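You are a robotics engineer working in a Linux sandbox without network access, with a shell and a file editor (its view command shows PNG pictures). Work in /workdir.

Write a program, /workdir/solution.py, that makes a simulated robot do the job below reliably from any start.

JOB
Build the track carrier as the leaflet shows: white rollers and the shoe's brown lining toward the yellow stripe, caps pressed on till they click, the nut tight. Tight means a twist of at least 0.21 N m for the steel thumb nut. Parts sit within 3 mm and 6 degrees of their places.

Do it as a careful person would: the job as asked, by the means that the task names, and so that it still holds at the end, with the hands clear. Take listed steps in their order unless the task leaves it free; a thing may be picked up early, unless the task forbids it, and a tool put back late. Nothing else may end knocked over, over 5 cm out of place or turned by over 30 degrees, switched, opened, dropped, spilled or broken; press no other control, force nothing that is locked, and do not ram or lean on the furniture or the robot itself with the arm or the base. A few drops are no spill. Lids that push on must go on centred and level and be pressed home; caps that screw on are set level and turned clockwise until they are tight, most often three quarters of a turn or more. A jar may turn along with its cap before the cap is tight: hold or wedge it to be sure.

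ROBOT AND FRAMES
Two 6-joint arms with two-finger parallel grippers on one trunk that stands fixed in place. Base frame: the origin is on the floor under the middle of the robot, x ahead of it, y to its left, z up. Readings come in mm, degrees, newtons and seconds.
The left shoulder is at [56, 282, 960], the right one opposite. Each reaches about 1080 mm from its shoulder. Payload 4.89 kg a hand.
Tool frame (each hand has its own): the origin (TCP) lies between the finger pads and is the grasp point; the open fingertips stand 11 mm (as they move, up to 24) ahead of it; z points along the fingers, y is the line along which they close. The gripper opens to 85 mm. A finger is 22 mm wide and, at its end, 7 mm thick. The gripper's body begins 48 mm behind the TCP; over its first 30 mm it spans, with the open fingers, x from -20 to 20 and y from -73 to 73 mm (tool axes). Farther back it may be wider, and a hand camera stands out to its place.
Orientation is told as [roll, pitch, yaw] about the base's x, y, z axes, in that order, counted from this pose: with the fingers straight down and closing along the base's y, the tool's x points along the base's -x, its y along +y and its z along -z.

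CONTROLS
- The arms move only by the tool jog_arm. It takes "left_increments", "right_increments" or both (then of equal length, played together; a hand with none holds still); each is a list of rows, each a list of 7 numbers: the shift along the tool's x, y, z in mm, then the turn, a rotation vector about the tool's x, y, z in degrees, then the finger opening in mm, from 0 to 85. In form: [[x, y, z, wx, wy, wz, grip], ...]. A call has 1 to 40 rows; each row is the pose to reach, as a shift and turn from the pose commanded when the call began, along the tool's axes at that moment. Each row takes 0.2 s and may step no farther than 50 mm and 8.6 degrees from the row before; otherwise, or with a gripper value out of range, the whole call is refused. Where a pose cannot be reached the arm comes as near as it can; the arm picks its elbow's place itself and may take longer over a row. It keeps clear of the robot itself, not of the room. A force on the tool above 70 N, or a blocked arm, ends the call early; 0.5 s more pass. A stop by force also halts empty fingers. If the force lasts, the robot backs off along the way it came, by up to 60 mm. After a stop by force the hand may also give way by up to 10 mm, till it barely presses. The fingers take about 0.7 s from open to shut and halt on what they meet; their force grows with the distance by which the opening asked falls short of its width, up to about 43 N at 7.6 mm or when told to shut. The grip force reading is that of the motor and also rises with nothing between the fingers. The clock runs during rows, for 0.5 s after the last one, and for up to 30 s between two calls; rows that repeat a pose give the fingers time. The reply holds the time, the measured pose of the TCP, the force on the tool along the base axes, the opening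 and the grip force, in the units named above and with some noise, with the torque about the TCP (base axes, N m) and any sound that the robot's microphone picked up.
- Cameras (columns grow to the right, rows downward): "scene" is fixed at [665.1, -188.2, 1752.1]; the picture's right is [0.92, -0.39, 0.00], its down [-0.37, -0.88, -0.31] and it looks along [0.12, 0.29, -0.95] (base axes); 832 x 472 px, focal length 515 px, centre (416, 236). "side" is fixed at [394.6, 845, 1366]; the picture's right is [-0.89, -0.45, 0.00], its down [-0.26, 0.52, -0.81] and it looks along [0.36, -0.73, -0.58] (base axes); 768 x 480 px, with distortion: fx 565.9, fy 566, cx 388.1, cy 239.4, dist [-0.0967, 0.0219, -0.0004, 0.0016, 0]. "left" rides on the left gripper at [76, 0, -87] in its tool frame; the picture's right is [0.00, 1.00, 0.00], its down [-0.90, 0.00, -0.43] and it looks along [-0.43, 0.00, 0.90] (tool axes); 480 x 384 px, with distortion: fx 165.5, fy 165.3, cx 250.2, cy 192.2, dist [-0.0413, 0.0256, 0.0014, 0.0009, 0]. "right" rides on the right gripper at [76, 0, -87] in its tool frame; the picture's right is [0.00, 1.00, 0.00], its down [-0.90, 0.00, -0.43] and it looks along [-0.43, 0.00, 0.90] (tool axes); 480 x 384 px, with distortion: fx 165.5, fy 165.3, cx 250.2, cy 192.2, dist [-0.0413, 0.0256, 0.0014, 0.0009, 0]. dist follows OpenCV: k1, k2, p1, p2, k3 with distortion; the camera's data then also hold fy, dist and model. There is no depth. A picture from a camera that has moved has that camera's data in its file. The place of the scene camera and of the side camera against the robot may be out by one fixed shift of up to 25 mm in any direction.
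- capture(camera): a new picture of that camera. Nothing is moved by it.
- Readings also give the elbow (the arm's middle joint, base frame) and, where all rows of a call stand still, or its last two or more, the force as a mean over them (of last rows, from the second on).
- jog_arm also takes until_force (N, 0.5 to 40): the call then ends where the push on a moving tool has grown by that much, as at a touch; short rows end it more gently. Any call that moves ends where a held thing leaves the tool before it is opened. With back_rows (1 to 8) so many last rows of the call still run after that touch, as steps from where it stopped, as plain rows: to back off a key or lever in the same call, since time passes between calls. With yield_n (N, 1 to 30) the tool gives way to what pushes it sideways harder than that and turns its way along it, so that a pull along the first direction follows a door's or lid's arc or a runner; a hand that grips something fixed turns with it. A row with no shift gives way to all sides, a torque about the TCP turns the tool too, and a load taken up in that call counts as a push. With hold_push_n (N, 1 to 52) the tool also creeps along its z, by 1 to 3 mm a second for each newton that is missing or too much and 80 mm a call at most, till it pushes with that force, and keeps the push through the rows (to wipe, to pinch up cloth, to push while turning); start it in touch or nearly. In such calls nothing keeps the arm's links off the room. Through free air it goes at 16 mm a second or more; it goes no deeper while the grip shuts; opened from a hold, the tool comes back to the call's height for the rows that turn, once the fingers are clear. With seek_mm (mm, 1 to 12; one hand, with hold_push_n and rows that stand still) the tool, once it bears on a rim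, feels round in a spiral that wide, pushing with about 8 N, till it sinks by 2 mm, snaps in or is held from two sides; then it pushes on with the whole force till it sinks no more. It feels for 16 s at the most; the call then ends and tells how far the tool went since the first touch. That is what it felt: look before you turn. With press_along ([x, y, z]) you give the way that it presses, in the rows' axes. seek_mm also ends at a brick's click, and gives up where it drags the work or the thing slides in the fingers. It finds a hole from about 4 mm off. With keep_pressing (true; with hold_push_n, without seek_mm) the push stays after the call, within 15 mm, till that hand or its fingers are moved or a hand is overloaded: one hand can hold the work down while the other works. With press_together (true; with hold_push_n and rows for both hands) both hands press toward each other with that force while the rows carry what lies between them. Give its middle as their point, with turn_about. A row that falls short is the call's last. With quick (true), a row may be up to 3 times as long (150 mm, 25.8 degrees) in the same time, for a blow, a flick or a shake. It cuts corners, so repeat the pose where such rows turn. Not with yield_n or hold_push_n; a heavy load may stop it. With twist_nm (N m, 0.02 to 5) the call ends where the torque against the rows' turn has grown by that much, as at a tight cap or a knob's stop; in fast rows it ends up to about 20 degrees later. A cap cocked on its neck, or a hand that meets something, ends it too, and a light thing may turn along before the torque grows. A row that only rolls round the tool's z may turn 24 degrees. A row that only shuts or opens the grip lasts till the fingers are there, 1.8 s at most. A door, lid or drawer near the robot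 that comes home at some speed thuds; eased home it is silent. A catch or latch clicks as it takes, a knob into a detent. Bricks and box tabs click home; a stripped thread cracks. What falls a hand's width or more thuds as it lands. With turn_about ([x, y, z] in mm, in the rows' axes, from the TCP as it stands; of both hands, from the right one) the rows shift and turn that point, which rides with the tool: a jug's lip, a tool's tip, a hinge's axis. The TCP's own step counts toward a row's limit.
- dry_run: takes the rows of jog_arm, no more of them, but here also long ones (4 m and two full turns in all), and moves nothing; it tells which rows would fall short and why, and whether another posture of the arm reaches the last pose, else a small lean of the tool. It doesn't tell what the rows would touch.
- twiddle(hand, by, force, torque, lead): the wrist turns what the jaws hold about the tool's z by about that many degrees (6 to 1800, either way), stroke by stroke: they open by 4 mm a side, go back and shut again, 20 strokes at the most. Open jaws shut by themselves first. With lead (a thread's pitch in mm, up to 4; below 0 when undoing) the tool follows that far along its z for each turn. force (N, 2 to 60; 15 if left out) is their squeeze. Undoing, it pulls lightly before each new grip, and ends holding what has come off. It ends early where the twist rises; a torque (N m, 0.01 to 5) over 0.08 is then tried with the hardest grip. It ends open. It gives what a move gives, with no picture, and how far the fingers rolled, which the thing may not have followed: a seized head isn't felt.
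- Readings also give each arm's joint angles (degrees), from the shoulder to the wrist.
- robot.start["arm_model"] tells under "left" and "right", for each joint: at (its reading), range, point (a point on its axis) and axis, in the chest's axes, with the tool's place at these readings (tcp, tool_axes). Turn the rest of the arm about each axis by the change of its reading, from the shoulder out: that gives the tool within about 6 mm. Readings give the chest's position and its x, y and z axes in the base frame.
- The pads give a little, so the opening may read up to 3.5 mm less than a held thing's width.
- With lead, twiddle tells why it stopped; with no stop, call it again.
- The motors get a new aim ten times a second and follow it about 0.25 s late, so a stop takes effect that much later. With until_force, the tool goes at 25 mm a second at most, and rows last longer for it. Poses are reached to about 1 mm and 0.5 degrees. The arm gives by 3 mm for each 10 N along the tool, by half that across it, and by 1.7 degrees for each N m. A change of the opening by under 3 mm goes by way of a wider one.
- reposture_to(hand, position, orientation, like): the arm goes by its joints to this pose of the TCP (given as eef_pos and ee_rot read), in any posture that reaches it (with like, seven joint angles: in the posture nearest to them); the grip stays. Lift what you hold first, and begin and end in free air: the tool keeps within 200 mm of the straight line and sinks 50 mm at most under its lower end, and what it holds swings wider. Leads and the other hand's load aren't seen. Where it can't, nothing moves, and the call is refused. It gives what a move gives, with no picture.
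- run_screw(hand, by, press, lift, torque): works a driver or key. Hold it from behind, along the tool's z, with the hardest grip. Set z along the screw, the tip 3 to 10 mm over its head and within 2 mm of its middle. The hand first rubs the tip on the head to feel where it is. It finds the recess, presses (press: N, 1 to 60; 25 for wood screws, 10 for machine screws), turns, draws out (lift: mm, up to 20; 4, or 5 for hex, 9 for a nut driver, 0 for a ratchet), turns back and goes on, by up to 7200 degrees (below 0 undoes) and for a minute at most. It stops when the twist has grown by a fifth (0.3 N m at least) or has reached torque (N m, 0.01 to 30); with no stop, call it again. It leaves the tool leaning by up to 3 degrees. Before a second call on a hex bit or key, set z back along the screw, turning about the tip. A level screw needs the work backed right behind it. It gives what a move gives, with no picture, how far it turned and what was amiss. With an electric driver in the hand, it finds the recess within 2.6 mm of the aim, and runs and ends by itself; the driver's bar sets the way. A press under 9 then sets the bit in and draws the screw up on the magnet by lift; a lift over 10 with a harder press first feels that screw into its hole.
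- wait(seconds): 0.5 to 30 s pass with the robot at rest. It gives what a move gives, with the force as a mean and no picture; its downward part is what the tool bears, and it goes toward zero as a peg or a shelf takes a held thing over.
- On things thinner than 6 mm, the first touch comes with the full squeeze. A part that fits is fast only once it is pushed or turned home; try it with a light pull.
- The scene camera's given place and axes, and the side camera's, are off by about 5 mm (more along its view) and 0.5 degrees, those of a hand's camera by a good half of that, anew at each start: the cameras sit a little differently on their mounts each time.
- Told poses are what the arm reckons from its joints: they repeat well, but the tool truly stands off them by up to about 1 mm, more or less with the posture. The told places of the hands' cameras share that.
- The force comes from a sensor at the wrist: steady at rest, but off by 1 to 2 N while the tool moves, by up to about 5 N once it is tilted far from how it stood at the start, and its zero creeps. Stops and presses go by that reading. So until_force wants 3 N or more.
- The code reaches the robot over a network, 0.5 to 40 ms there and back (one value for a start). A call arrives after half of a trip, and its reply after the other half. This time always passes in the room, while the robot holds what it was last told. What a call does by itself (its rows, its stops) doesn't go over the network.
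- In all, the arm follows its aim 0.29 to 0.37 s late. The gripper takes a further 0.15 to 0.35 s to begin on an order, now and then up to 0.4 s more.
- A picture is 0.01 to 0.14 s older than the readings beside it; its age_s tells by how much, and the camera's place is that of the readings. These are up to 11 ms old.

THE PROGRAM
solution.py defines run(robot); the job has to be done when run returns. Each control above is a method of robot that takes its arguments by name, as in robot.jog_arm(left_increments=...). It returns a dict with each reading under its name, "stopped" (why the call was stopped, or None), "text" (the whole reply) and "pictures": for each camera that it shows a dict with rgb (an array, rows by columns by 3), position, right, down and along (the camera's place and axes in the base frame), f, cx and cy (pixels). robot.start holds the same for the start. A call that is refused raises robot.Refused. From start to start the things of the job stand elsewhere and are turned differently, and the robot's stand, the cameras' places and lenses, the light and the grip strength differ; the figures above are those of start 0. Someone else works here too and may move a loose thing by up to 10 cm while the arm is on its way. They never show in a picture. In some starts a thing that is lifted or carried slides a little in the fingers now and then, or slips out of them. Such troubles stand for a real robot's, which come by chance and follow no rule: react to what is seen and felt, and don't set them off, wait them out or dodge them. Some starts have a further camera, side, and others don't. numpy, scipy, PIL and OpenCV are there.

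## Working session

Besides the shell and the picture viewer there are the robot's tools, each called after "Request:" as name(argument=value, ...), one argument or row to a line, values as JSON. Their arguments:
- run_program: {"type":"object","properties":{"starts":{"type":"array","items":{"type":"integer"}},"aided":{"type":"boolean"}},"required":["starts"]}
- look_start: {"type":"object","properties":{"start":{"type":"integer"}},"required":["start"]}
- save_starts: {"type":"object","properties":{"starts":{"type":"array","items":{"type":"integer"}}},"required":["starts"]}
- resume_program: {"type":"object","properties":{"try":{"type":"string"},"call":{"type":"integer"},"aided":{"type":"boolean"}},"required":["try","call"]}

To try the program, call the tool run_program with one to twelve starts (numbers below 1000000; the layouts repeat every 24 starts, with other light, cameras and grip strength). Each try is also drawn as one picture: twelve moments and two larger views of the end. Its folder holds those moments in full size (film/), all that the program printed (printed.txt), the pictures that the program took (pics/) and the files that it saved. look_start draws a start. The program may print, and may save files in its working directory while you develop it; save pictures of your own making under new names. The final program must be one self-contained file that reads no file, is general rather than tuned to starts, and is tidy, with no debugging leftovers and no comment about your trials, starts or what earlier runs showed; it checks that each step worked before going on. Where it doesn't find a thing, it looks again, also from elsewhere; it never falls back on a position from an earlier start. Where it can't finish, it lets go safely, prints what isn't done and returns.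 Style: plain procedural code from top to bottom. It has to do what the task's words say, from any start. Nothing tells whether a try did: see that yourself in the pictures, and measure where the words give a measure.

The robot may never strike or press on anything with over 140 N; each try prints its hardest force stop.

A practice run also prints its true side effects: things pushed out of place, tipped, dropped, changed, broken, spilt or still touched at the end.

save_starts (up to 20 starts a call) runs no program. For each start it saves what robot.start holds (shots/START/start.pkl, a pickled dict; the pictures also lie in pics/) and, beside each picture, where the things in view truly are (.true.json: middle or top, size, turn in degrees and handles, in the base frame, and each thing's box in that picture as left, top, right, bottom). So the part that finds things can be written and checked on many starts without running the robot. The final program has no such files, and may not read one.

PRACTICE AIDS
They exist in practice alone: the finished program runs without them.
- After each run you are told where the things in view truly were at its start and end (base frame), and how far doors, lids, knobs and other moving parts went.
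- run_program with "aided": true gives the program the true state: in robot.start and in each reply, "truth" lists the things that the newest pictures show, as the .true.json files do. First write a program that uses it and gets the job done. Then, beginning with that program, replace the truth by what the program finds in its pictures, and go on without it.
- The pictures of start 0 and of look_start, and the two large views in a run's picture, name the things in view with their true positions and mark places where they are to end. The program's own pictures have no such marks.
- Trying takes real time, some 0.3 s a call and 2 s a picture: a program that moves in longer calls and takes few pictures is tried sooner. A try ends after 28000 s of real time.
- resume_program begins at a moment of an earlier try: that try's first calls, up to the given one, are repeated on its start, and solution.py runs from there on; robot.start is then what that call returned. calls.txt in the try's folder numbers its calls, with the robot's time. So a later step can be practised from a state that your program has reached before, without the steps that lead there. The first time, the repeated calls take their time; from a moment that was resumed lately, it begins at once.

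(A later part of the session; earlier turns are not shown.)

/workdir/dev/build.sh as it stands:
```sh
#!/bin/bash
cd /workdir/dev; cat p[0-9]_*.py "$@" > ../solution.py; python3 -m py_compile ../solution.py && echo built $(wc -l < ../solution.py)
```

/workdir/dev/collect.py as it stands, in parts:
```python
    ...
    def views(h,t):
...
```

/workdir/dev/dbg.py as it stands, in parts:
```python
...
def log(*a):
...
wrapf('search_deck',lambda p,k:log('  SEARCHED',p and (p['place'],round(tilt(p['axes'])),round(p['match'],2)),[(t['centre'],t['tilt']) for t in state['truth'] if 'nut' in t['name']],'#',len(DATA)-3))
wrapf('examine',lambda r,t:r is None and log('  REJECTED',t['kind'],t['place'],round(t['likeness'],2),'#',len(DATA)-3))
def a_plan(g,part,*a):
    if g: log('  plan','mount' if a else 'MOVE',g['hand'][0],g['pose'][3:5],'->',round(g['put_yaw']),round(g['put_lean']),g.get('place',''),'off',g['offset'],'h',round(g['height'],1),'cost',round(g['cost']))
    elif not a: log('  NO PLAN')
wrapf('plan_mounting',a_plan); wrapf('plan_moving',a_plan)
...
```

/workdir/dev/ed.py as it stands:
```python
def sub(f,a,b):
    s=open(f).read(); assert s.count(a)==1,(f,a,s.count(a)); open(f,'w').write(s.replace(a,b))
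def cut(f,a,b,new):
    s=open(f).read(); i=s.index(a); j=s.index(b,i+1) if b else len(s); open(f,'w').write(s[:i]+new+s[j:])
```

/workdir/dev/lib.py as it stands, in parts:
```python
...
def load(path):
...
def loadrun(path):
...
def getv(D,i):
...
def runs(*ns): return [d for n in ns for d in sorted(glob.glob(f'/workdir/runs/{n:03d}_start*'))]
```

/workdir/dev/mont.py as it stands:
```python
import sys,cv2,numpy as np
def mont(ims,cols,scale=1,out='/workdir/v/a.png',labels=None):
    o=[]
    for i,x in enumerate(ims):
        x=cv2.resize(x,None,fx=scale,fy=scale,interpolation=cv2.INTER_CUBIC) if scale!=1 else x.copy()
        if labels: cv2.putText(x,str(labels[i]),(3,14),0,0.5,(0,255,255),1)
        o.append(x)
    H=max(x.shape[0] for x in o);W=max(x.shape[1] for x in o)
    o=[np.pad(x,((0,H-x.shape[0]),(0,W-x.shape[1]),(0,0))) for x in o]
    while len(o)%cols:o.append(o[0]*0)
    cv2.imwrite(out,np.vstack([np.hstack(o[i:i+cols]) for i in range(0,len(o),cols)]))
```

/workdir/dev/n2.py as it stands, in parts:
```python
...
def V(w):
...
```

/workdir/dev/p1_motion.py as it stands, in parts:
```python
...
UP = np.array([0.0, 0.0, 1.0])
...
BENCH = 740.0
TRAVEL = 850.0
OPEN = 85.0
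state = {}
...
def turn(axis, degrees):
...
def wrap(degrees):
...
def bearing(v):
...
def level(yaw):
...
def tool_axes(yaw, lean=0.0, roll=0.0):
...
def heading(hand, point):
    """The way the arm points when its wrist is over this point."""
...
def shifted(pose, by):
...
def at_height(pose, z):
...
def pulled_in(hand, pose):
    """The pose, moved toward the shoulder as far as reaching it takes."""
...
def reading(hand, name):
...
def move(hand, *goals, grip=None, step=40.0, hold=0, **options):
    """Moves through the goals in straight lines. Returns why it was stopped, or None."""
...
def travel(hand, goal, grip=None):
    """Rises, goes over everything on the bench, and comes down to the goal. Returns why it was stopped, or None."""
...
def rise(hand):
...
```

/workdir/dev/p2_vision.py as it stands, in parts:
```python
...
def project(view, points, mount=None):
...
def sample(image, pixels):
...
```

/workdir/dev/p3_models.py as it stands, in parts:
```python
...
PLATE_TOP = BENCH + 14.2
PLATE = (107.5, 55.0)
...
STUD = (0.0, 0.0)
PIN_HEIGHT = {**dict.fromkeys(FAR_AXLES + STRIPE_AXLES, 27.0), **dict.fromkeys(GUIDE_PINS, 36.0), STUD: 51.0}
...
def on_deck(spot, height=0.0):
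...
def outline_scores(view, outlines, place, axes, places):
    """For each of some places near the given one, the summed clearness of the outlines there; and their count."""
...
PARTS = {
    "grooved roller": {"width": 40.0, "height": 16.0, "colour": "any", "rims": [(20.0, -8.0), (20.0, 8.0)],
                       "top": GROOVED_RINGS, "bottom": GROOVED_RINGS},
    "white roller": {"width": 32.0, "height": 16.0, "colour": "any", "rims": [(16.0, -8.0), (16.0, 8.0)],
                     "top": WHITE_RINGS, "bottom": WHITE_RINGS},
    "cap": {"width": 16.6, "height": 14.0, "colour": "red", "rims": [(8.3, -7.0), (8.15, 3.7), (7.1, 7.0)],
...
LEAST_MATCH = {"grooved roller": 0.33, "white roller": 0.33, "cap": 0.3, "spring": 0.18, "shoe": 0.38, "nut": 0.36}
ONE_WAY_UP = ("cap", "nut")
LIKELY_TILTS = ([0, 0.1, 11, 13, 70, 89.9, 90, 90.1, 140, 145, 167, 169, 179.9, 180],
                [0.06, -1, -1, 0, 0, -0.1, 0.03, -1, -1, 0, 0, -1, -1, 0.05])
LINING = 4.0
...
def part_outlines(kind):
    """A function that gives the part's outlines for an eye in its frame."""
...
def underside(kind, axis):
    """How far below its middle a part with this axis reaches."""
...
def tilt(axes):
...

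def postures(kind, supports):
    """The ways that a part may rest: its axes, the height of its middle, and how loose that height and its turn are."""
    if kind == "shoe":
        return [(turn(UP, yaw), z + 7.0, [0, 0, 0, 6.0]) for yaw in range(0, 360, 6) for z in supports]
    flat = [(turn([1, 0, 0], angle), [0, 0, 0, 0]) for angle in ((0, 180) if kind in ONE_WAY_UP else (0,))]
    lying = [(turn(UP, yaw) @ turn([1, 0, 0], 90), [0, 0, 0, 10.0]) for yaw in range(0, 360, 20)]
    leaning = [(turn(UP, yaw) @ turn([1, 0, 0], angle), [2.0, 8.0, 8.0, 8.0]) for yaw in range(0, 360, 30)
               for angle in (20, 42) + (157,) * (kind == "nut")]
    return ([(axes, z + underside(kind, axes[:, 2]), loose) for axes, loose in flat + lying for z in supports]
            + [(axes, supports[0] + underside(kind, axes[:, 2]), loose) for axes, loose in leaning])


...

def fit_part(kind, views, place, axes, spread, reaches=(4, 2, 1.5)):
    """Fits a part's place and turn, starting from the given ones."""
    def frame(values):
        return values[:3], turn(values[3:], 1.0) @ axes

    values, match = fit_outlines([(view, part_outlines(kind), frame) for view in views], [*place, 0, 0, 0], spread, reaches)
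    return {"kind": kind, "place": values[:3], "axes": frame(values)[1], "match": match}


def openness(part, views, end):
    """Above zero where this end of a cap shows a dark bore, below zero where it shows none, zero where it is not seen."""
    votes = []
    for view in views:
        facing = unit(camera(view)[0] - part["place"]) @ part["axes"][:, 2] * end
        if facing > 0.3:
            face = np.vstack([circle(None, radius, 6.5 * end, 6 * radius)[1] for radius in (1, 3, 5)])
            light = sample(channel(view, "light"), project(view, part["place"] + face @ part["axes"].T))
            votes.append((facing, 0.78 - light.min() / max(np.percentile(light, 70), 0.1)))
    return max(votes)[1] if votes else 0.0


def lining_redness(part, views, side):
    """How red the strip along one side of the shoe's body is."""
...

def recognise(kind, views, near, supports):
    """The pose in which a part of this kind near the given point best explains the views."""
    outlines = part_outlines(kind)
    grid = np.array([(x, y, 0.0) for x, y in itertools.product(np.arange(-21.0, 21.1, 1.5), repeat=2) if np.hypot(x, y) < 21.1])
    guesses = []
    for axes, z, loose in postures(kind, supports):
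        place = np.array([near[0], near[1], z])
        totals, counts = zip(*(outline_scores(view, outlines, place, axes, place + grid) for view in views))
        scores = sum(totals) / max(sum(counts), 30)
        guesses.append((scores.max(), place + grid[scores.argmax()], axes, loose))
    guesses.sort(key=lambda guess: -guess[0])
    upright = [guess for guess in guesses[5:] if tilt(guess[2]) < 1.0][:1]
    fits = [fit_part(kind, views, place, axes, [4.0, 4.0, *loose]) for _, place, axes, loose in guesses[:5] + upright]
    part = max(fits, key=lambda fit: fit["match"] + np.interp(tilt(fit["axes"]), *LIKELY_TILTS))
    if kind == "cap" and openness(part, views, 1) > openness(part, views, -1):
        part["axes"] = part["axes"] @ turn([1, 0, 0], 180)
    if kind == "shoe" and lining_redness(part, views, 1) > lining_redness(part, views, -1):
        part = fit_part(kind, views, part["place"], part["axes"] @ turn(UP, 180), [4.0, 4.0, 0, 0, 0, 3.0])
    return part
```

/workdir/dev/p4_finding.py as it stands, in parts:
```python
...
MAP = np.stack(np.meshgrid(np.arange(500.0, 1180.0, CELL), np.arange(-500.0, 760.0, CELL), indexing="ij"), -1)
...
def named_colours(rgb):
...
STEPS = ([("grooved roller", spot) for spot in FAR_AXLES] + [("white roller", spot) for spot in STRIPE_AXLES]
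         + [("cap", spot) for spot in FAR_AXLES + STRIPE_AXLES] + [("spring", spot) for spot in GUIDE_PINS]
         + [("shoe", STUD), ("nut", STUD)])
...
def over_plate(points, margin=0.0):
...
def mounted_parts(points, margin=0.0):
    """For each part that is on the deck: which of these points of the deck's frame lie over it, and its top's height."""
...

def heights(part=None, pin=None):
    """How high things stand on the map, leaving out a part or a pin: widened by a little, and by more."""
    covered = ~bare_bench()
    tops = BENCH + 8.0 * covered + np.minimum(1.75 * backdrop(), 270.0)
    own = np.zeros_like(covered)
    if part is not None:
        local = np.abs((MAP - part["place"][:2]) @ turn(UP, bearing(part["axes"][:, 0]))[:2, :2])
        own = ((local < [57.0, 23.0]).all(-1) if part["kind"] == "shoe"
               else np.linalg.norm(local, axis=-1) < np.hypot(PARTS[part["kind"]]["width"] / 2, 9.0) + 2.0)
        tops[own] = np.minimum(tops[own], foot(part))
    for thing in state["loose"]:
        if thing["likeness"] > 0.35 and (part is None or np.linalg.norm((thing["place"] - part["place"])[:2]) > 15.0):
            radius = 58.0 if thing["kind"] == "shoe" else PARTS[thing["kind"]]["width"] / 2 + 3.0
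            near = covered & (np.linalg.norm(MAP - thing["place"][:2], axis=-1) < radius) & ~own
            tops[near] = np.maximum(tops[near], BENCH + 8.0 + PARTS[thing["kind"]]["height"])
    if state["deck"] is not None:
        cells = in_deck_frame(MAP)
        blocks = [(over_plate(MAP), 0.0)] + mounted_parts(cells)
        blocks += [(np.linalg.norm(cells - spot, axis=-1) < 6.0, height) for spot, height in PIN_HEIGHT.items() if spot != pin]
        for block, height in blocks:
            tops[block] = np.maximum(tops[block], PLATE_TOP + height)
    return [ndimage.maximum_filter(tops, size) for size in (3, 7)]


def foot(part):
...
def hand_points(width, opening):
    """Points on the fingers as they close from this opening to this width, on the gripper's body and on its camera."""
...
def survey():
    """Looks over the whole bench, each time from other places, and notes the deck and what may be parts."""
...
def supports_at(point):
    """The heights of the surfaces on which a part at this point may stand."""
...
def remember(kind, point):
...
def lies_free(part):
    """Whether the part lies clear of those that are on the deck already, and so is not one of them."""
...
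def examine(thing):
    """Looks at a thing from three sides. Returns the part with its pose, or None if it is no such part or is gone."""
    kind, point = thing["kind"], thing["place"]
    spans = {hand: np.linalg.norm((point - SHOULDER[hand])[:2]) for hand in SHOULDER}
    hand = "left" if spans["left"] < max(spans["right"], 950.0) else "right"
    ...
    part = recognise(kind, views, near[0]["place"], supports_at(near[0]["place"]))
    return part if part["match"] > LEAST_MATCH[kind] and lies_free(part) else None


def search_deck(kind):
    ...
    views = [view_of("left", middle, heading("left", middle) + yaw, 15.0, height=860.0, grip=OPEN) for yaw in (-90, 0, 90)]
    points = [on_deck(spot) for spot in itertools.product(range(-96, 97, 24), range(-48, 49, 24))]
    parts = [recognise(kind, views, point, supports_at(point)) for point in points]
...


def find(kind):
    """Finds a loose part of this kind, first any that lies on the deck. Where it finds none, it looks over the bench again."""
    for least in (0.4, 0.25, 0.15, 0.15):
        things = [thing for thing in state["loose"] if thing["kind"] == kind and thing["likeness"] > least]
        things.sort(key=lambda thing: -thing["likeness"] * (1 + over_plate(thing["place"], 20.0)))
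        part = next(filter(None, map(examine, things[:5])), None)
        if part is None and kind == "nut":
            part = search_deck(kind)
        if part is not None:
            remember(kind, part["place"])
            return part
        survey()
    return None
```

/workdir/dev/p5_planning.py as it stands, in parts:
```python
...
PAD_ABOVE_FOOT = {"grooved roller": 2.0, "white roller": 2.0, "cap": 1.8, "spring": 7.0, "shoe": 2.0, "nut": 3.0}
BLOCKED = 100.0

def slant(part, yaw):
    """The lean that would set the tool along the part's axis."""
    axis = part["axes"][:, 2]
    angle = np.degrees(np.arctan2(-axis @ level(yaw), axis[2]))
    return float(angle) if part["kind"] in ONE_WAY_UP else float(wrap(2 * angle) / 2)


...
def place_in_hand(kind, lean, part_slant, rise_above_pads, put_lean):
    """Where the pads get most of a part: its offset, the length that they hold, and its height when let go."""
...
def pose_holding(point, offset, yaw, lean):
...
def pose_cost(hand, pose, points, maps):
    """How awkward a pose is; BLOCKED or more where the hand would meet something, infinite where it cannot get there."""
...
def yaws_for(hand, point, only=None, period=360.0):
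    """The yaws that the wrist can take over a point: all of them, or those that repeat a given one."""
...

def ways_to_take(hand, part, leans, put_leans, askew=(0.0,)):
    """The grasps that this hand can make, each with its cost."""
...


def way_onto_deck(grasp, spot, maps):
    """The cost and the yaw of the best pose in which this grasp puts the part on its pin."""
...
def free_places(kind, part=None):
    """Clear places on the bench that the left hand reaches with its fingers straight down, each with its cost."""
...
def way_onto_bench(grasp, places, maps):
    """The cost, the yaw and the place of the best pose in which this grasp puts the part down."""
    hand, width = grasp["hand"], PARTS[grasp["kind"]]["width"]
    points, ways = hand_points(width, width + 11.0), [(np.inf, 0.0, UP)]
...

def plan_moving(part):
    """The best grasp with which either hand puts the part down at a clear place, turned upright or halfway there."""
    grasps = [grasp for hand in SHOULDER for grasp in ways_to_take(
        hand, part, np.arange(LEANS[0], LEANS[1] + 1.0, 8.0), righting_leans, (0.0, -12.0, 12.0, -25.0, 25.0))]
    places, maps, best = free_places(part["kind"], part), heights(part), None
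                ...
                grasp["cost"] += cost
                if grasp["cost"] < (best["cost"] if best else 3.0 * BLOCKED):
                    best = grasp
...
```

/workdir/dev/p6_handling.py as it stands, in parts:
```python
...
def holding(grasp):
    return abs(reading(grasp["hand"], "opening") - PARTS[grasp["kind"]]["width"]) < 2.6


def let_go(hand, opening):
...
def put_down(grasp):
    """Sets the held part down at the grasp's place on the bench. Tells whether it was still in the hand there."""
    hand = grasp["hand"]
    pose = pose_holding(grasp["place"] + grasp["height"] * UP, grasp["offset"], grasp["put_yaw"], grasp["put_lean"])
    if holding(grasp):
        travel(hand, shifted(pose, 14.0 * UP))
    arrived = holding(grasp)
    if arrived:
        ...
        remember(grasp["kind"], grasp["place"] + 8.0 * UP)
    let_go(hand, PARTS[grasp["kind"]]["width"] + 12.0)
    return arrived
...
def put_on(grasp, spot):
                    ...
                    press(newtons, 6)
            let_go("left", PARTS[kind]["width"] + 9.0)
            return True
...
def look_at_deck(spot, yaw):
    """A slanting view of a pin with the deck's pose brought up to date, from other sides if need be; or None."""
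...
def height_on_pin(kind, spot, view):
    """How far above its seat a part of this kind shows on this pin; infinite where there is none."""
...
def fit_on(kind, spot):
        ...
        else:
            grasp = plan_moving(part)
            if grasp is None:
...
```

View /workdir/v/a.png

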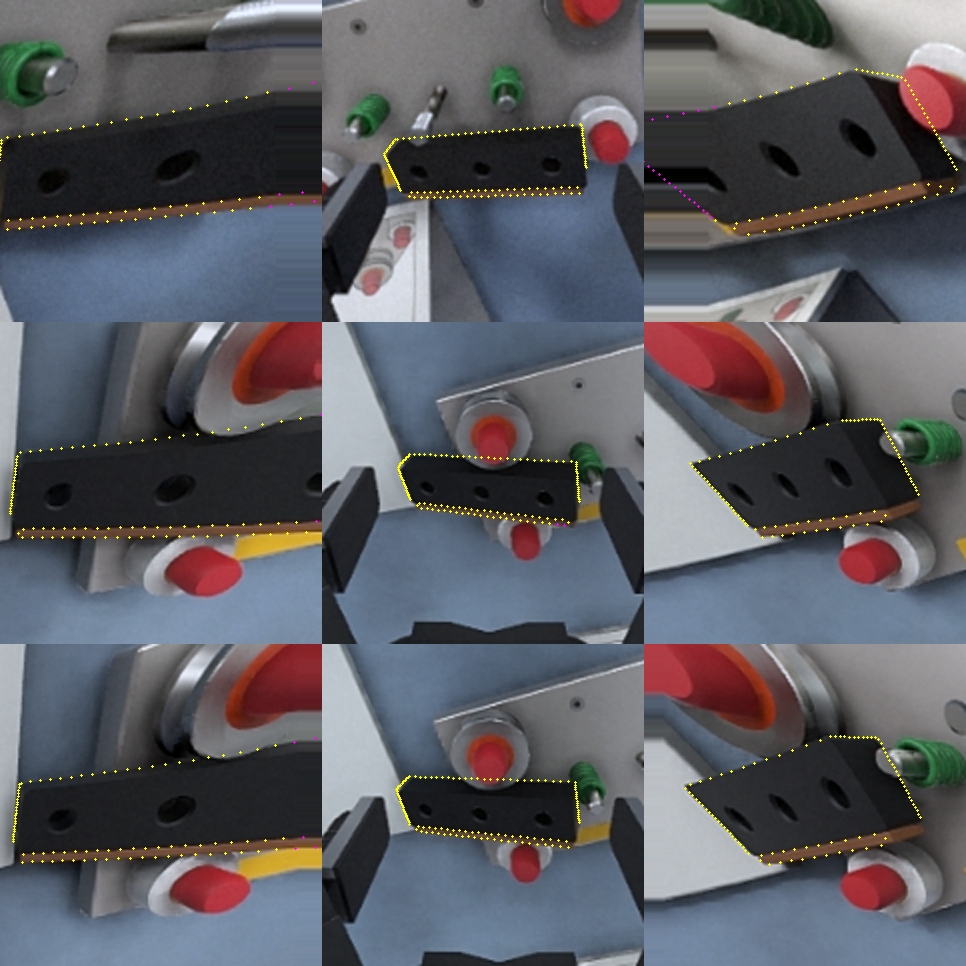

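```bash
cd /workdir/dev; python - <<'E'
from ed import *
cut('p3_models.py','def postures(kind, supports):','def fit_part(kind','''def postures(kind, near, supports):
    """The ways that a part may rest near a point: its place, its axes, and how loose its height and its turn are."""
    if kind == "shoe":
        resting, leaning = [(turn(UP, yaw), [0, 0, 0, 6.0]) for yaw in range(0, 360, 6)], []
    else:
        resting = [(turn([1, 0, 0], angle), [0, 0, 0, 0]) for angle in ((0, 180) if kind in ONE_WAY_UP else (0,))]
        resting += [(turn(UP, yaw) @ turn([1, 0, 0], 90), [0, 0, 0, 10.0]) for yaw in range(0, 360, 20)]
        leaning = [(turn(UP, yaw) @ turn([1, 0, 0], angle), [2.0, 8.0, 8.0, 8.0]) for yaw in range(0, 360, 30)
                   for angle in (20, 42) + (157,) * (kind == "nut")]
    return [(np.array([near[0], near[1], z + underside(kind, axes[:, 2])]), axes, loose)
            for ways, heights_below in ((resting, supports), (leaning, supports[:1])) for axes, loose in ways for z in heights_below]


def askew_shoe_postures(views, near):
    """The ways that a shoe may lie along the space that looks black in all the views."""
    space = np.moveaxis(np.mgrid[-75:76:3, -75:76:3, 0:76:3], 0, -1) + [near[0], near[1], BENCH]
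    black = np.all([named_colours(sample(view["rgb"], project(view, space)))["black"] for view in views], axis=0)
    if black.sum() < 100:
        return []
    labels, _ = ndimage.label(black)
    points = space[labels == np.bincount(labels[black]).argmax()]
    middle = points.mean(0)
    along = np.linalg.svd(points - middle, full_matrices=False)[2][0]
    return [(middle + lift * UP, Rotation.from_euler("xyz", [roll, -np.degrees(np.arcsin(way[2])), bearing(way)], degrees=True).as_matrix(),
             [4.0, 6.0, 6.0, 6.0]) for way in (along, -along) for roll in range(-90, 90, 15) for lift in (-5, 0, 5)]


''')
cut('p3_models.py','def recognise(kind',None,'''def ranked(kind, views, ways):
    """The postures, each slid to where most of the part's outline falls on edges, the best first."""
    grid = np.array([(x, y, 0.0) for x, y in itertools.product(np.arange(-21.0, 21.1, 1.5), repeat=2) if np.hypot(x, y) < 21.1])
    guesses = []
    for place, axes, loose in ways:
        totals, counts = zip(*(outline_scores(view, part_outlines(kind), place, axes, place + grid) for view in views))
        scores = sum(totals) / max(sum(counts), 30)
        guesses.append((scores.max(), place + grid[scores.argmax()], axes, loose))
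    return [guess[1:] for guess in sorted(guesses, key=lambda guess: -guess[0])]


def recognise(kind, views, near, supports):
    """The pose in which a part of this kind near the given point best explains the views."""
    guesses = ranked(kind, views, postures(kind, near, supports))
    guesses = guesses[:5] + [guess for guess in guesses[5:] if tilt(guess[1]) < 1.0][:1]
    if kind == "shoe":
        guesses += ranked(kind, views, askew_shoe_postures(views, near))[:5]
    fits = [fit_part(kind, views, place, axes, [4.0, 4.0, *loose]) for place, axes, loose in guesses]
    for fit in fits if kind == "nut" else []:
        fit["match"] += 0.25 * (max(openness(fit, views, 1), openness(fit, views, -1)) - 0.35)
    part = max(fits, key=lambda fit: fit["match"] + np.interp(tilt(fit["axes"]), *(SHOE_TILTS if kind == "shoe" else ROUND_TILTS)))
    if kind == "cap" and openness(part, views, 1) > openness(part, views, -1):
        part["axes"] = part["axes"] @ turn([1, 0, 0], 180)
    if kind == "shoe" and lining_redness(part, views, 1) > lining_redness(part, views, -1):
        part = fit_part(kind, views, part["place"], part["axes"] @ turn(UP, 180), [4.0, 4.0, 0, 0, 0, 3.0])
    return part
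''')
sub('p3_models.py','''LIKELY_TILTS = ([0, 0.1, 11, 13, 70, 89.9, 90, 90.1, 140, 145, 167, 169, 179.9, 180],
                [0.06, -1, -1, 0, 0, -0.1, 0.03, -1, -1, 0, 0, -1, -1, 0.05])''','''# Tilts, and what is added to a part's match for how likely it is to rest so.
ROUND_TILTS = ([0, 0.1, 11, 13, 70, 89.9, 90, 90.1, 140, 145, 167, 169, 179.9, 180],
               [0.06, -1, -1, 0, 0, -0.1, 0.03, -1, -1, 0, 0, -1, -1, 0.05])
SHOE_TILTS = ([0, 0.01], [0.14, 0])''')
sub('p3_models.py','where this end of a cap shows a dark bore','where this end of a part shows a dark bore')
sub('p4_finding.py','''Returns the part with its pose, or None if it is no such part or is gone."""''','''Returns the part that fits it best, or None if there is none or it is gone."""''')
sub('p4_finding.py','''    return part if part["match"] > LEAST_MATCH[kind] and lies_free(part) else None
''','''    return part if lies_free(part) else None
''')
cut('p4_finding.py','    points = [on_deck(spot) for spot in itertools','def find(','''    points = [on_deck(spot) for spot in itertools.product(range(-105, 106, 30), range(-45, 46, 30))]
    parts = [recognise(kind, views, point, supports_at(point)) for point in points]
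    return max((part for part in parts if part["match"] > 0.42 and lies_free(part)), key=lambda part: part["match"], default=None)


''')
cut('p4_finding.py','def find(',None,'''def find(kind):
    """Finds a loose part of this kind, first any that lies on the deck.

    Where it finds none, it looks over the bench again; in the end it takes the best of the doubtful ones.
    """
    best = {"match": 0.0}
    for least, trust in ((0.4, 1.0), (0.25, 1.0), (0.15, 0.9), (0.15, 0.7)):
        things = [thing for thing in state["loose"] if thing["kind"] == kind and thing["likeness"] > least]
        things.sort(key=lambda thing: -thing["likeness"] * (1 + over_plate(thing["place"], 20.0)))
        for part in filter(None, itertools.chain(map(examine, things[:6]), map(search_deck, [kind] * (kind == "nut")))):
            best = max(best, part, key=lambda part: part["match"])
            if best["match"] > LEAST_MATCH[kind]:
                break
        if best["match"] > trust * LEAST_MATCH[kind]:
            remember(kind, best["place"])
            return best
        survey()
    return None
''')
sub('p4_finding.py','''def heights(part=None, pin=None):
    """How high things stand on the map, leaving out a part or a pin: widened by a little, and by more."""''','''def heights(part=None, pin=None, widths=(3, 7)):
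    """How high things stand on the map, leaving out a part or a pin: widened to a few cells, and to more."""''')
sub('p4_finding.py','for size in (3, 7)]','for size in widths]')
sub('p5_planning.py','''    axis = part["axes"][:, 2]
    angle =''','''    axis = np.cross(part["axes"][:, 0], level(yaw + 90.0)) if part["kind"] == "shoe" else part["axes"][:, 2]
    angle =''')
cut('p5_planning.py','def ways_to_take(','def way_onto_deck','''def ways_to_take(hand, part, leans, put_leans, askew=(0.0,), cramped=False):
    """The grasps that this hand can make, each with its cost. In a cramped place it may grip higher up and off the middle."""
    kind, width = part["kind"], PARTS[part["kind"]]["width"]
    maps = heights(part, widths=(1, 5) if cramped else (3, 7))
    lengthwise = bearing(part["axes"][:, 0] if kind == "shoe" else part["axes"][:, 2])
    if kind != "shoe" and abs(tilt(part["axes"]) - 90.0) > 89.0:
        yaws = [(yaw, 0.0) for yaw in yaws_for(hand, part["place"])]
    else:
        yaws = [(yaw, abs(off)) for off in askew for yaw in yaws_for(hand, part["place"], lengthwise + off, 180.0)]
    lowest = foot(part) + (PAD_ABOVE_FOOT[kind] if tilt(part["axes"]) < 1.0 else 1.5)
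    floors = [lowest] + [BENCH + 9.2] * bool(lowest < BENCH + 9.0) + [lowest + 4.0, lowest + 9.0] * cramped
    slides = [0.0] + ([-40.0, -20.0, 20.0, 40.0] if kind == "shoe" else [-6.0, 6.0]) * cramped
    for (yaw, off), lean, floor in itertools.product(yaws, leans, floors):
        opening = min(OPEN, width + (7.0 if cramped else 11.0) + off * (0.8 if kind == "shoe" else 0.3))
        part_slant, points = slant(part, yaw), hand_points(width, opening)
        along = (part["axes"][:, 0] if kind == "shoe" else level(yaw)) @ tool_axes(yaw, lean)
        for (put_lean, extra), slide in itertools.product(put_leans(lean, part_slant), slides):
            offset, held, height = place_in_hand(kind, lean, part_slant, part["place"][2] - floor, put_lean)
            offset += slide * along
            if kind == "shoe":
                offset[1] += LINING / 2 * part["axes"][:, 1] @ level(yaw + 90.0)
            pose = pose_holding(part["place"], offset, yaw, lean)
            cost = pose_cost(hand, pose, points, maps) if held > 3.0 else np.inf
            if np.isfinite(cost) and (kind == "shoe" or slide == 0.0 or abs(offset[0]) < 8.5):
                cost += extra + 0.6 * off + 4.0 * max(0.0, 9.0 - held) + 0.05 * abs(lean) + 200.0 * abs(slide) / width ** 1.5
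                yield {"hand": hand, "kind": kind, "pose": pose, "offset": offset, "opening": opening, "height": height,
                       "put_lean": put_lean, "part_yaw": lengthwise - yaw, "cost": cost}


''')
sub('p5_planning.py',' + 200.0 * abs(slide) / width ** 1.5',' + 15.0 * abs(slide) / max(*slides, 1.0)')
sub('p5_planning.py','def plan_moving(part):','def plan_moving(part, cramped):')
sub('p5_planning.py','(0.0, -12.0, 12.0, -25.0, 25.0))]','(0.0, -12.0, 12.0, -25.0, 25.0), cramped)]')
sub('p5_planning.py','if best else 3.0 * BLOCKED)','if best else BLOCKED * (4.0 if cramped else 1.0))')
sub('p6_handling.py','grasp = plan_moving(part)','grasp = plan_moving(part, cramped=False) or plan_moving(part, cramped=True)')
sub('p6_handling.py','''    return abs(reading(grasp["hand"], "opening") - PARTS[grasp["kind"]]["width"]) < 2.6
''','''    """Whether the fingers stand as far apart as the part is wide; a shoe may also be held askew or on edge."""
    opening = reading(grasp["hand"], "opening")
    return 11.0 < opening < 38.0 if grasp["kind"] == "shoe" else abs(opening - PARTS[grasp["kind"]]["width"]) < 2.6
''')
sub('p6_handling.py','''    """Sets the held part down at the grasp's place on the bench. Tells whether it was still in the hand there."""
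''','''    """Sets the held part down on the bench, tipping a shoe that stands on edge. Tells whether it was still in the hand."""
''')
sub('p6_handling.py','''    if holding(grasp):
        travel(hand, shifted(pose, 14.0 * UP))
''','''    if grasp["kind"] == "shoe" and reading(hand, "opening") < 24.0:
        pose += [0.0, 0.0, 12.0, 0.0, 0.0, 40.0]
    if holding(grasp):
        travel(hand, shifted(pose, 14.0 * UP))
''')
sub('dbg.py','''def a_plan(g,part,*a):
    if g: log('  plan','mount' if a else 'MOVE',''','''def a_plan(g,part,*a,cramped=False):
    if g: log('  plan','mount' if a else 'CRAMPED' if cramped else 'MOVE',''')
sub('dbg.py',"elif not a: log('  NO PLAN')","elif cramped: log('  NO PLAN')")
sub('dbg.py',"lambda r,t:r is None and log('  REJECTED'","lambda r,t:(r is None or r['match']<LEAST_MATCH[t['kind']]) and log('  REJECTED'")
E
cat > q.py <<'E'
from n3 import *
exec(open('bak/p3_models.py').read().split('def shoe_outlines')[1].split('def part_outlines')[0].join(['def old_outlines','']))
P=pickle.load(open('seen.pkl','rb')); M=[]; new=shoe_outlines
import lib
for p in [p for p in P if p['kind']=='shoe']:
    vs=[V(w) for w in p['views']]; c=np.array(p['t']['centre']); t0=time.time()
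    r=recognise('shoe',vs,p['place']+[4,3,0],[BENCH,BENCH+8,PLATE_TOP])
    if p['t']['tilt'] not in(0,180) or tilt(r['axes'])>0: print(p['run'],p['t']['tilt'],round(tilt(r['axes']),1),round(r['match'],2),r['place']-c); continue
    M.append((r['match'],*((r['place']-p['place'])@r['axes']),*((c-r['place'])@r['axes']),wrap(bearing(r['axes'][:,0])-p['t']['yaw'])))
print(np.percentile(M,[0,10,50,90,100],axis=0),time.time()-t0)
E
python q.py & python n5.py; wait
```

```text
169 90 160 [ 0.38  0.47 31.84 70.25] 0.54 10
174 90 90 [0.37 0.4  2.54 0.  ] 0.64 10
174 180 16 [  0.92   0.69   1.27 164.27] 1.0 1
180 157 24 [  0.68   0.57   3.93 133.19] 0.51 4
187 0 0 [ 0.32  0.   14.42  0.  ] 0 99
190 163 180 [ 0.53  0.57  5.09 17.  ] 0.69 5
193 158 28 [  0.53   0.64   1.4  130.39] 0.58 3
193 159 26 [  0.56   0.66   0.72 132.61] 0.56 4
214 90 90 [0.27 0.22 1.08 0.  ] 0.46 6
241 90 90 [0.36 0.38 0.86 0.  ] 0.41 8
0.8120693335855814
0 19 good 18 m [0.32 0.55 0.64] bore [0.   0.48 0.55]
15 12 good 12 m [0.57 0.74 0.78] bore [0.3  0.4  0.48]
40 33 good 33 m [0.44 0.58 0.69] bore [0.38 0.51 0.58]
90 13 good 12 m [0.27 0.38 0.41] bore [0.22 0.38 0.43]
158 24 good 20 m [0.53 0.54 0.56] bore [0.43 0.51 0.58]
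180 32 good 31 m [0.45 0.51 0.57] bore [0.51 0.54 0.57]
s/015_start0 0 1.1 0.75 [ 2.7   1.69 -0.71]
s/015_start2 0 0.0 0.64 [-2.42 -1.46  0.  ]
s/015_start5 0 0.0 0.68 [ 2.8  -0.06  0.  ]
s/015_start6 0 0.0 0.65 [ 2.71 -1.31  0.  ]
018_start104 0 0.0 0.51 [ 0.84 -1.49  0.  ]
018_start105 0 0.0 0.69 [ 1.92 -0.26  0.  ]
018_start112 0 0.0 0.66 [ 1.3 -2.6  0. ]
018_start116 0 0.0 0.68 [ 2.78 -1.97  0.  ]
018_start117 0 0.0 0.76 [ 3.27 -0.75  0.  ]
020_start132 0 0.4 0.73 [-0.87 -0.86 -1.64]
020_start132 11 11.1 0.62 [-0.71 -0.66 -1.14]
020_start132 11 10.8 0.63 [-0.73 -0.54 -1.4 ]
020_start132 11 11.0 0.66 [-1.05 -0.6  -0.77]
020_start132 11 11.1 0.63 [-0.8  -0.75 -1.04]
020_start132 11 11.1 0.63 [-0.39 -0.62 -1.29]
020_start142 20 20.4 0.62 [-1.19  0.06 -1.54]
020_start142 20 20.3 0.63 [-1.29  0.47 -1.52]
020_start142 20 20.5 0.61 [-1.35  0.23 -1.2 ]
020_start142 20 20.3 0.65 [-0.95  0.16 -1.36]
021_start144 0 0.5 0.78 [-2.92 -0.76 -1.35]
021_start145 0 0.6 0.72 [ 1.29  2.65 -1.09]
021_start150 0 0.0 0.76 [ 3.08 -0.48  0.  ]
021_start163 0 0.0 0.6 [0.77 2.72 0.  ]
021_start167 0 0.0 0.49 [ 2.02 -0.23  0.  ]
[[ 0.48 -1.12 -0.06  0.   -1.39 -3.6   0.   -0.42]
 [ 0.55 -0.06 -0.02  0.   -0.86 -3.27  0.   -0.37]
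 [ 0.67  0.    0.03  0.    0.09 -2.03  0.   -0.02]
 [ 0.74  0.02  0.07  0.    1.02 -0.96  0.    0.22]
 [ 0.8   0.09  0.08  0.    1.54 -0.37  0.    0.38]] 2.2956669330596924
```

```bash
cd /workdir/dev; python - <<'E'
from ed import *
cut('p3_models.py','def ranked(kind',None,'''def best_fit(kind, views, ways):
    """Slides each posture to where most of its outline falls on edges, fits the best few, and returns the likeliest."""
    grid = np.array([(x, y, 0.0) for x, y in itertools.product(np.arange(-21.0, 21.1, 1.5), repeat=2) if np.hypot(x, y) < 21.1])
    guesses = []
    for place, axes, loose in ways:
        totals, counts = zip(*(outline_scores(view, part_outlines(kind), place, axes, place + grid) for view in views))
        scores = sum(totals) / max(sum(counts), 30)
        guesses.append((scores.max(), place + grid[scores.argmax()], axes, loose))
    guesses.sort(key=lambda guess: -guess[0])
    upright = [guess for guess in guesses[5:] if tilt(guess[2]) < 1.0][:1]
    fits = [fit_part(kind, views, place, axes, [4.0, 4.0, *loose]) for _, place, axes, loose in guesses[:5] + upright]
    if kind == "nut":
        for fit in fits:
            fit["match"] += 0.25 * (max(openness(fit, views, 1), openness(fit, views, -1)) - 0.35)
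    part = max(fits, key=lambda fit: fit["match"] + (kind != "shoe") * np.interp(tilt(fit["axes"]), *LIKELY_TILTS))
    if kind == "cap" and openness(part, views, 1) > openness(part, views, -1):
        part["axes"] = part["axes"] @ turn([1, 0, 0], 180)
    if kind == "shoe" and lining_redness(part, views, 1) > lining_redness(part, views, -1):
        part = fit_part(kind, views, part["place"], part["axes"] @ turn(UP, 180), [4.0, 4.0, 0, 0, 0, 3.0])
    return part


def recognise(kind, views, near, supports):
    """The pose in which a part of this kind near the given point best explains the views."""
    part = best_fit(kind, views, postures(kind, near, supports))
    ways = askew_shoe_postures(views, near) if kind == "shoe" and part["match"] < 0.6 else []
    askew = best_fit(kind, views, ways) if ways else part
    return askew if askew["match"] > part["match"] + 0.14 else part
''')
sub('p3_models.py','''ROUND_TILTS = ([0, 0.1, 11, 13, 70, 89.9, 90, 90.1, 140, 145, 167, 169, 179.9, 180],
               [0.06, -1, -1, 0, 0, -0.1, 0.03, -1, -1, 0, 0, -1, -1, 0.05])
SHOE_TILTS = ([0, 0.01], [0.14, 0])''','''LIKELY_TILTS = ([0, 0.1, 11, 13, 70, 89.9, 90, 90.1, 140, 145, 167, 169, 179.9, 180],
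                [0.06, -1, -1, 0, 0, -0.1, 0.03, -1, -1, 0, 0, -1, -1, 0.05])''')
sub('p3_models.py',"added to a part's match for how","added to a round part's match for how")
E
sed -i 's/or tilt(r\[.axes.\])>0:/or tilt(r["axes"])>0.01:/; s/^    M.append/    abs((r["place"]-p["place"])@r["axes"][:,0])>.3 and print("dx",p["run"],(r["place"]-p["place"])@r["axes"],(c-r["place"])@r["axes"],r["match"],p["m"]); M.append/' q.py
cat > q2.py <<'E'
from lib import *
import lib,re
exec(open('bak/p3_models.py').read().split('def shoe_outlines')[1].split('def part_outlines')[0].join(['def old_outlines','']))
new=shoe_outlines; R=[];H=[]
for d in runs(15,18,21):
    D=loadrun(d); L=open(d+'/log.txt').read(); m=re.search(r'(\d+) STEP shoe',L); n=re.search(r'(\d+) STEP nut',L)
    if not n: continue
    for i,(tag,w,tr) in enumerate(D):
        T=[t for t in tr if 'shoe' in t['name']]
        if not(float(m.group(1))<w['clock']<float(n.group(1))+1) or not T: continue
        t=T[0]; ax=turn(UP,t['yaw']); c=np.array(t['centre'])+2*ax[:,1]
        if 'pick_up' in tag:
            v=getv(D,i); row=[]
            for o in (old_outlines,new):
                lib.shoe_outlines=o; r=fit_part('shoe',[v],c+[.7,-.7,0],ax,[3,3,0,0,0,2]); row+=[*((r['place']-c)@ax)[:2],wrap(bearing(r['axes'][:,0])-t['yaw']),r['match']]
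            R.append(row)
        if 'look_at_deck' in tag and t['centre'][2]>780:
            v=getv(D,i); state['deck']=w['deck']; row=[]
            for o in (old_outlines,new):
                lib.shoe_outlines=o; row.append(height_on_pin('shoe',STUD,v)); row.append(fit_part('shoe',[v],on_deck(STUD,31),turn(UP,w['deck'][3]),[.1,.1,2,0,0,0])['match'])
            H.append(row)
R=np.array(R); print(len(R),R.mean(0),R.std(0),np.abs(R[:,:4]-R[:,4:]).max(0),R.min(0)[[3,7]],sep='\n'); print(np.percentile(H,[0,50,100],axis=0))
E
python q.py > q.out & python q2.py; wait; grep -v "start1[34]2 [12]" q.out
```

```text
31
[ 0.14  0.19 -0.01  0.8   0.14  0.18 -0.01  0.77]
[0.89 0.65 0.3  0.08 0.89 0.65 0.3  0.07]
[0.02 0.05 0.08 0.06]
[0.59 0.59]
[[-2.25  0.67 -1.96  0.61]
 [-0.41  0.83 -0.33  0.75]
 [ 1.16  0.92  1.42  0.83]]
020_start132 0 0.4 0.73 [-0.87 -0.86 -1.64]
021_start144 0 0.5 0.78 [-2.92 -0.76 -1.35]
021_start145 0 0.6 0.72 [ 1.29  2.65 -1.09]
dx 021_start148 [-1.12 -0.02  0.  ] [ 1.54 -1.9   0.  ] 0.7000971962905143 0.75
[[ 0.48 -1.12 -0.06  0.   -1.91 -3.6   0.   -0.43]
 [ 0.54 -0.05 -0.03  0.   -1.   -3.27  0.   -0.39]
 [ 0.67  0.    0.03  0.    0.09 -2.1   0.    0.01]
 [ 0.75  0.03  0.08  0.    1.09 -1.22  0.    0.31]
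 [ 0.8   0.09  0.12  0.    1.54 -0.37  0.    0.39]] 2.2308757305145264
```

```bash
cd /workdir/dev; sed -i 's/kind == "shoe" and part\["match"\] < 0.6 else/kind == "shoe" and part["match"] < 0.46 else/' p3_models.py
cat > t11.py <<'E'
from lib import *
rng=np.random.default_rng(int(sys.argv[1]))
state.update(loose=[],covered=np.zeros(MAP.shape[:2],int),hindered=[])
state['covered'][MAP[...,0]>1100]=3
for kind,n in ([('cap',5),('spring',9)],[('nut',11),('white roller',3)])[int(sys.argv[1])]:
    state['done']=STEPS[:n]; R=[]; t0=time.time()
    while len(R)<24:
        state['deck']=np.array([rng.uniform(780,900),rng.uniform(30,190),PLATE_TOP,rng.uniform(-180,180)])
        at=rng.uniform(-1,1,2)*PLATE*.95; lying=rng.random()<(.6 if kind in('cap','spring') else .15); r=PARTS[kind]['width']/2+(2 if lying else 0)
        if any(np.linalg.norm(at-s)<r+4 for s in PIN_HEIGHT) or any(o for (o,top),(k,_) in zip(mounted_parts(at,r*(.6 if kind=='nut' else 1)),state['done']) if k!='cap'): continue
        ax=turn(UP,rng.uniform(0,360))@turn([1,0,0],90*lying)
        part=dict(kind=kind,place=on_deck(at,underside(kind,ax[:,2])),axes=ax)
        a=plan_moving(part,False); b=a or plan_moving(part,True); R.append((bool(a),b['cost'] if b else 999))
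        if not a: print('  ',kind,at.round(),'lying' if lying else 'up',b and (round(b['cost']),b['offset'].round(1),b['pose'][4]))
    R=np.array(R); print(kind,'normal',R[:,0].sum(),'cramped',(R[:,1]<100).sum(),'any',(R[:,1]<999).sum(),'of',len(R),round(time.time()-t0))
E
python t11.py 0 > q.out & python t11.py 1; wait; cat q.out
```

```text
   nut [96.  2.] lying (25, array([-2.5,  0. , 21.3]), np.float64(-56.0))
   nut [-94.   3.] up (32, array([-7.,  0., 22.]), np.float64(-40.0))
   nut [-49.  36.] up (59, array([-7.1,  0. , 29.6]), np.float64(-56.0))
   nut [37. 30.] up (60, array([-7.1, -0. , 29.6]), np.float64(-56.0))
   nut [45. 35.] up (59, array([-7.1,  0. , 29.6]), np.float64(-56.0))
   nut [-71.  -2.] up (256, array([ 7.5,  0. , 25.5]), np.float64(24.0))
   nut [ 40. -39.] up (30, array([ 6. , -0. , 19.9]), np.float64(0.0))
   nut [-42.  28.] up (188, array([-4.9,  0. , 29. ]), np.float64(-40.0))
   nut [ 70. -11.] up (160, array([ 8.5,  0. , 25.5]), np.float64(32.0))
   nut [-44.  26.] up (47, array([-10.5,   0. ,  24.6]), np.float64(-56.0))
   nut [-28.  27.] lying (389, array([-4. , -0. , 26.7]), np.float64(24.0))
   nut [-63.   4.] up (44, array([-3. ,  0. , 26.8]), np.float64(-48.0))
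   nut [-33. -38.] up (16, array([ 0. ,  0. , 19.9]), np.float64(0.0))
   nut [-9. 35.] lying (90, array([ 0.5,  0. , 12.8]), np.float64(8.0))
nut normal 10.0 cramped 20 any 24 of 24 54
   white roller [39. 35.] up (15, array([ 0. ,  0. , 17.5]), np.float64(0.0))
   white roller [-16. -25.] lying (57, array([-4.5,  0. , 22.5]), np.float64(-48.0))
white roller normal 22.0 cramped 24 any 24 of 24 25
   cap [66. -9.] up (15, array([ 0. ,  0. , 19.2]), np.float64(0.0))
   cap [78.  1.] lying (110, array([ 5.5,  0. , 23.1]), np.float64(16.0))
   cap [13.  8.] lying (69, array([ 1.5, -0. , 28.1]), np.float64(-48.0))
   cap [ 50. -34.] lying (119, array([-5.8,  0. , 22.1]), np.float64(16.0))
   cap [-37.  22.] lying (42, array([-4. ,  0. , 22.6]), np.float64(-56.0))
   cap [61. -2.] up (32, array([-6. , -0. , 19.2]), np.float64(0.0))
   cap [55.  7.] lying (347, array([-5.5,  0. , 23.1]), np.float64(-16.0))
   cap [-16.   9.] lying (376, array([-0.6,  0. , 27.6]), np.float64(-56.0))
   cap [102. -16.] lying (287, array([ 1.5,  0. , 28.1]), np.float64(-48.0))
cap normal 15.0 cramped 19 any 24 of 24 33
   spring [-38.  23.] up (8, array([ 8. ,  0. , 25.1]), np.float64(32.0))
   spring [-80.  -5.] lying (276, array([ 1.5, -0. , 29.2]), np.float64(-48.0))
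   spring [-48.  35.] lying (50, array([-0.6, -0. , 28.8]), np.float64(-56.0))
   spring [ -5. -25.] lying (116, array([-6. ,  0. , 22.3]), np.float64(0.0))
   spring [ 12. -12.] up (17, array([-6. ,  0. , 24.1]), np.float64(-8.0))
   spring [23. 12.] lying (51, array([-0.6, -0. , 28.8]), np.float64(-56.0))
   spring [  0. -33.] lying (44, array([-4. ,  0. , 23.9]), np.float64(-56.0))
   spring [ 45. -37.] lying (60, array([ 1.5,  0. , 29.2]), np.float64(-48.0))
   spring [-19. -20.] lying (311, array([ 1.5,  0. , 29.2]), np.float64(-48.0))
   spring [87. -9.] lying (164, array([ 1.5, -0. , 29.2]), np.float64(-48.0))
spring normal 14.0 cramped 20 any 24 of 24 35
```

```bash
cd /workdir/dev; python - <<'E'
from ed import *
cut('p5_planning.py','def ways_to_take(','def way_onto_deck','''def grip_yaws(hand, part, askew, endwise):
    """The yaws at which the fingers can close on a part: each with its angle off square, and the width that they meet."""
    kind, model = part["kind"], PARTS[part["kind"]]
    if kind != "shoe" and abs(tilt(part["axes"]) - 90.0) > 89.0:
        return [(yaw, 0.0, model["width"]) for yaw in yaws_for(hand, part["place"])]
    ways = [(lengthwise(part), model["width"])]
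    if endwise and kind != "shoe" and abs(tilt(part["axes"]) - 90.0) < 15.0:
        ways.append((lengthwise(part) + 90.0, model["height"]))
    return [(yaw, abs(off), width) for square, width in ways for off in askew
            for yaw in yaws_for(hand, part["place"], square + off, 180.0)]


def ways_to_take(hand, part, leans, put_leans, askew=(0.0,), cramped=False):
    """The grasps that this hand can make, each with its cost. In a cramped place it may grip high up, off the middle or endwise."""
    kind = part["kind"]
    maps = heights(part, widths=(1, 5) if cramped else (3, 7))
    lowest = foot(part) + (PAD_ABOVE_FOOT[kind] if tilt(part["axes"]) < 1.0 else 1.5)
    floors = [lowest] + [BENCH + 9.2] * bool(lowest < BENCH + 9.0) + [lowest + 4.0, lowest + 9.0] * cramped
    slides = [0.0] + ([-40.0, -20.0, 20.0, 40.0] if kind == "shoe" else [-6.0, 6.0]) * cramped
    for (yaw, off, width), lean, floor in itertools.product(grip_yaws(hand, part, askew, cramped), leans, floors):
        opening = min(OPEN, width + (7.0 if cramped else 11.0) + off * (0.8 if kind == "shoe" else 0.3))
        points = hand_points(width, opening)
        along = (part["axes"][:, 0] if kind == "shoe" else level(yaw)) @ tool_axes(yaw, lean)
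        endwise = width != PARTS[kind]["width"]
        part_slant = 90.0 if endwise else slant(part, yaw)
        for (put_lean, extra), slide in itertools.product([(lean, 70.0)] if endwise else put_leans(lean, part_slant), slides):
            offset, held, height = place_in_hand(kind, lean, part_slant, part["place"][2] - floor, put_lean)
            offset += slide * along
            if kind == "shoe":
                offset[1] += LINING / 2 * part["axes"][:, 1] @ level(yaw + 90.0)
            pose = pose_holding(part["place"], offset, yaw, lean)
            cost = pose_cost(hand, pose, points, maps) if held > 3.0 else np.inf
            if np.isfinite(cost) and (kind == "shoe" or slide == 0.0 or abs(offset[0]) < 8.5):
                cost += extra + 0.6 * off + 4.0 * max(0.0, 9.0 - held) + 0.05 * abs(lean) + 15.0 * abs(slide) / max(*slides, 1.0)
                yield {"hand": hand, "kind": kind, "pose": pose, "offset": offset, "width": width, "opening": opening,
                       "height": height, "put_lean": put_lean, "part_yaw": lengthwise(part) - yaw, "cost": cost}


''')
sub('p5_planning.py','def slant(part, yaw):','''def lengthwise(part):
    return bearing(part["axes"][:, 0 if part["kind"] == "shoe" else 2])


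def slant(part, yaw):''')
sub('p5_planning.py','''hand, width = grasp["hand"], PARTS[grasp["kind"]]["width"]''','''hand, width = grasp["hand"], grasp["width"]''')
sub('p6_handling.py','''abs(opening - PARTS[grasp["kind"]]["width"]) < 2.6''','''abs(opening - grasp["width"]) < 2.6''')
sub('p6_handling.py','''let_go(hand, PARTS[grasp["kind"]]["width"] + 12.0)''','''let_go(hand, grasp["width"] + 12.0)''')
sub('p6_handling.py','''let_go("left", PARTS[kind]["width"] + 9.0)''','''let_go("left", grasp["width"] + 9.0)''')
E
python t11.py 0 > q.out & python t11.py 1 | grep -v "^  "; wait; cat q.out
cat > x7.py <<'E'

# practice harness: drops parts over the deck on purpose, and skips running the nut down
_line_up=line_up; DROPPED={}; RNG=[]
def line_up(grasp,spot):
    if not RNG: RNG.append(np.random.default_rng(int(abs(state['deck'][0])*1000)))
    rng=RNG[0]; kind=grasp['kind']; key=(kind,spot); n=DROPPED[key]=DROPPED.get(key,0)+1
    if (kind=='shoe' and n<=3) or (kind=='nut' and n<=1) or (n==1 and rng.random()<.25):
        at=(round(rng.uniform(-90,90)),round(rng.uniform(-50,50)))
        pose=pulled_in('left',at_height(pose_holding(on_deck(at),grasp['offset'],grasp['put_yaw']+rng.uniform(-40,40),grasp['put_lean']),TRAVEL))
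        if kind=='shoe' and n==3:
            at=free_places('shoe')[0][0]; pose=np.array([at[0],at[1],800.,heading('left',at)+rng.choice([-90,90]),0,rng.choice([-55,55])])
        travel('left',pose)
        move('left',grip=grasp['width']+14.,hold=4); rise('left'); move('left',grip=0.); log('  FORCED DROP',at)
        return None
    return _line_up(grasp,spot)
def make_fast(grasp,spot,clicks,_f=make_fast):
    return height_on_pin('nut',spot,look_at_deck(spot,grasp['put_yaw']))<10 if grasp['kind']=='nut' else _f(grasp,spot,clicks)
E
./build.sh dbg.py x7.py
```

```text
nut normal 10.0 cramped 21 any 24 of 24 58
white roller normal 22.0 cramped 24 any 24 of 24 30
   cap [66. -9.] up (15, array([ 0. ,  0. , 19.2]), np.float64(0.0))
   cap [78.  1.] lying (100, array([ 0. ,  0. , 17.6]), np.float64(0.0))
   cap [13.  8.] lying (69, array([ 1.5, -0. , 28.1]), np.float64(-48.0))
   cap [ 50. -34.] lying (96, array([ 1.5,  0. , 21.2]), np.float64(24.0))
   cap [-37.  22.] lying (42, array([-4. ,  0. , 22.6]), np.float64(-56.0))
   cap [61. -2.] up (32, array([-6. , -0. , 19.2]), np.float64(0.0))
   cap [55.  7.] lying (86, array([ 4. ,  0. , 20.8]), np.float64(32.0))
   cap [-16.   9.] lying (92, array([ 0. ,  0. , 17.6]), np.float64(0.0))
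   cap [102. -16.] lying (82, array([ 0. ,  0. , 17.6]), np.float64(0.0))
cap normal 15.0 cramped 24 any 24 of 24 38
   spring [-38.  23.] up (8, array([ 8. ,  0. , 25.1]), np.float64(32.0))
   spring [-80.  -5.] lying (87, array([-1.5,  0. , 24.4]), np.float64(-40.0))
   spring [-48.  35.] lying (50, array([-0.6, -0. , 28.8]), np.float64(-56.0))
   spring [ -5. -25.] lying (76, array([ 0. ,  0. , 22.6]), np.float64(24.0))
   spring [ 12. -12.] up (17, array([-6. ,  0. , 24.1]), np.float64(-8.0))
   spring [23. 12.] lying (51, array([-0.6, -0. , 28.8]), np.float64(-56.0))
   spring [  0. -33.] lying (44, array([-4. ,  0. , 23.9]), np.float64(-56.0))
   spring [ 45. -37.] lying (60, array([ 1.5,  0. , 29.2]), np.float64(-48.0))
   spring [-19. -20.] lying (95, array([ 0. ,  0. , 22.6]), np.float64(24.0))
   spring [87. -9.] lying (101, array([ 0. ,  0. , 18.3]), np.float64(0.0))
spring normal 14.0 cramped 23 any 24 of 24 45
built 1626
```

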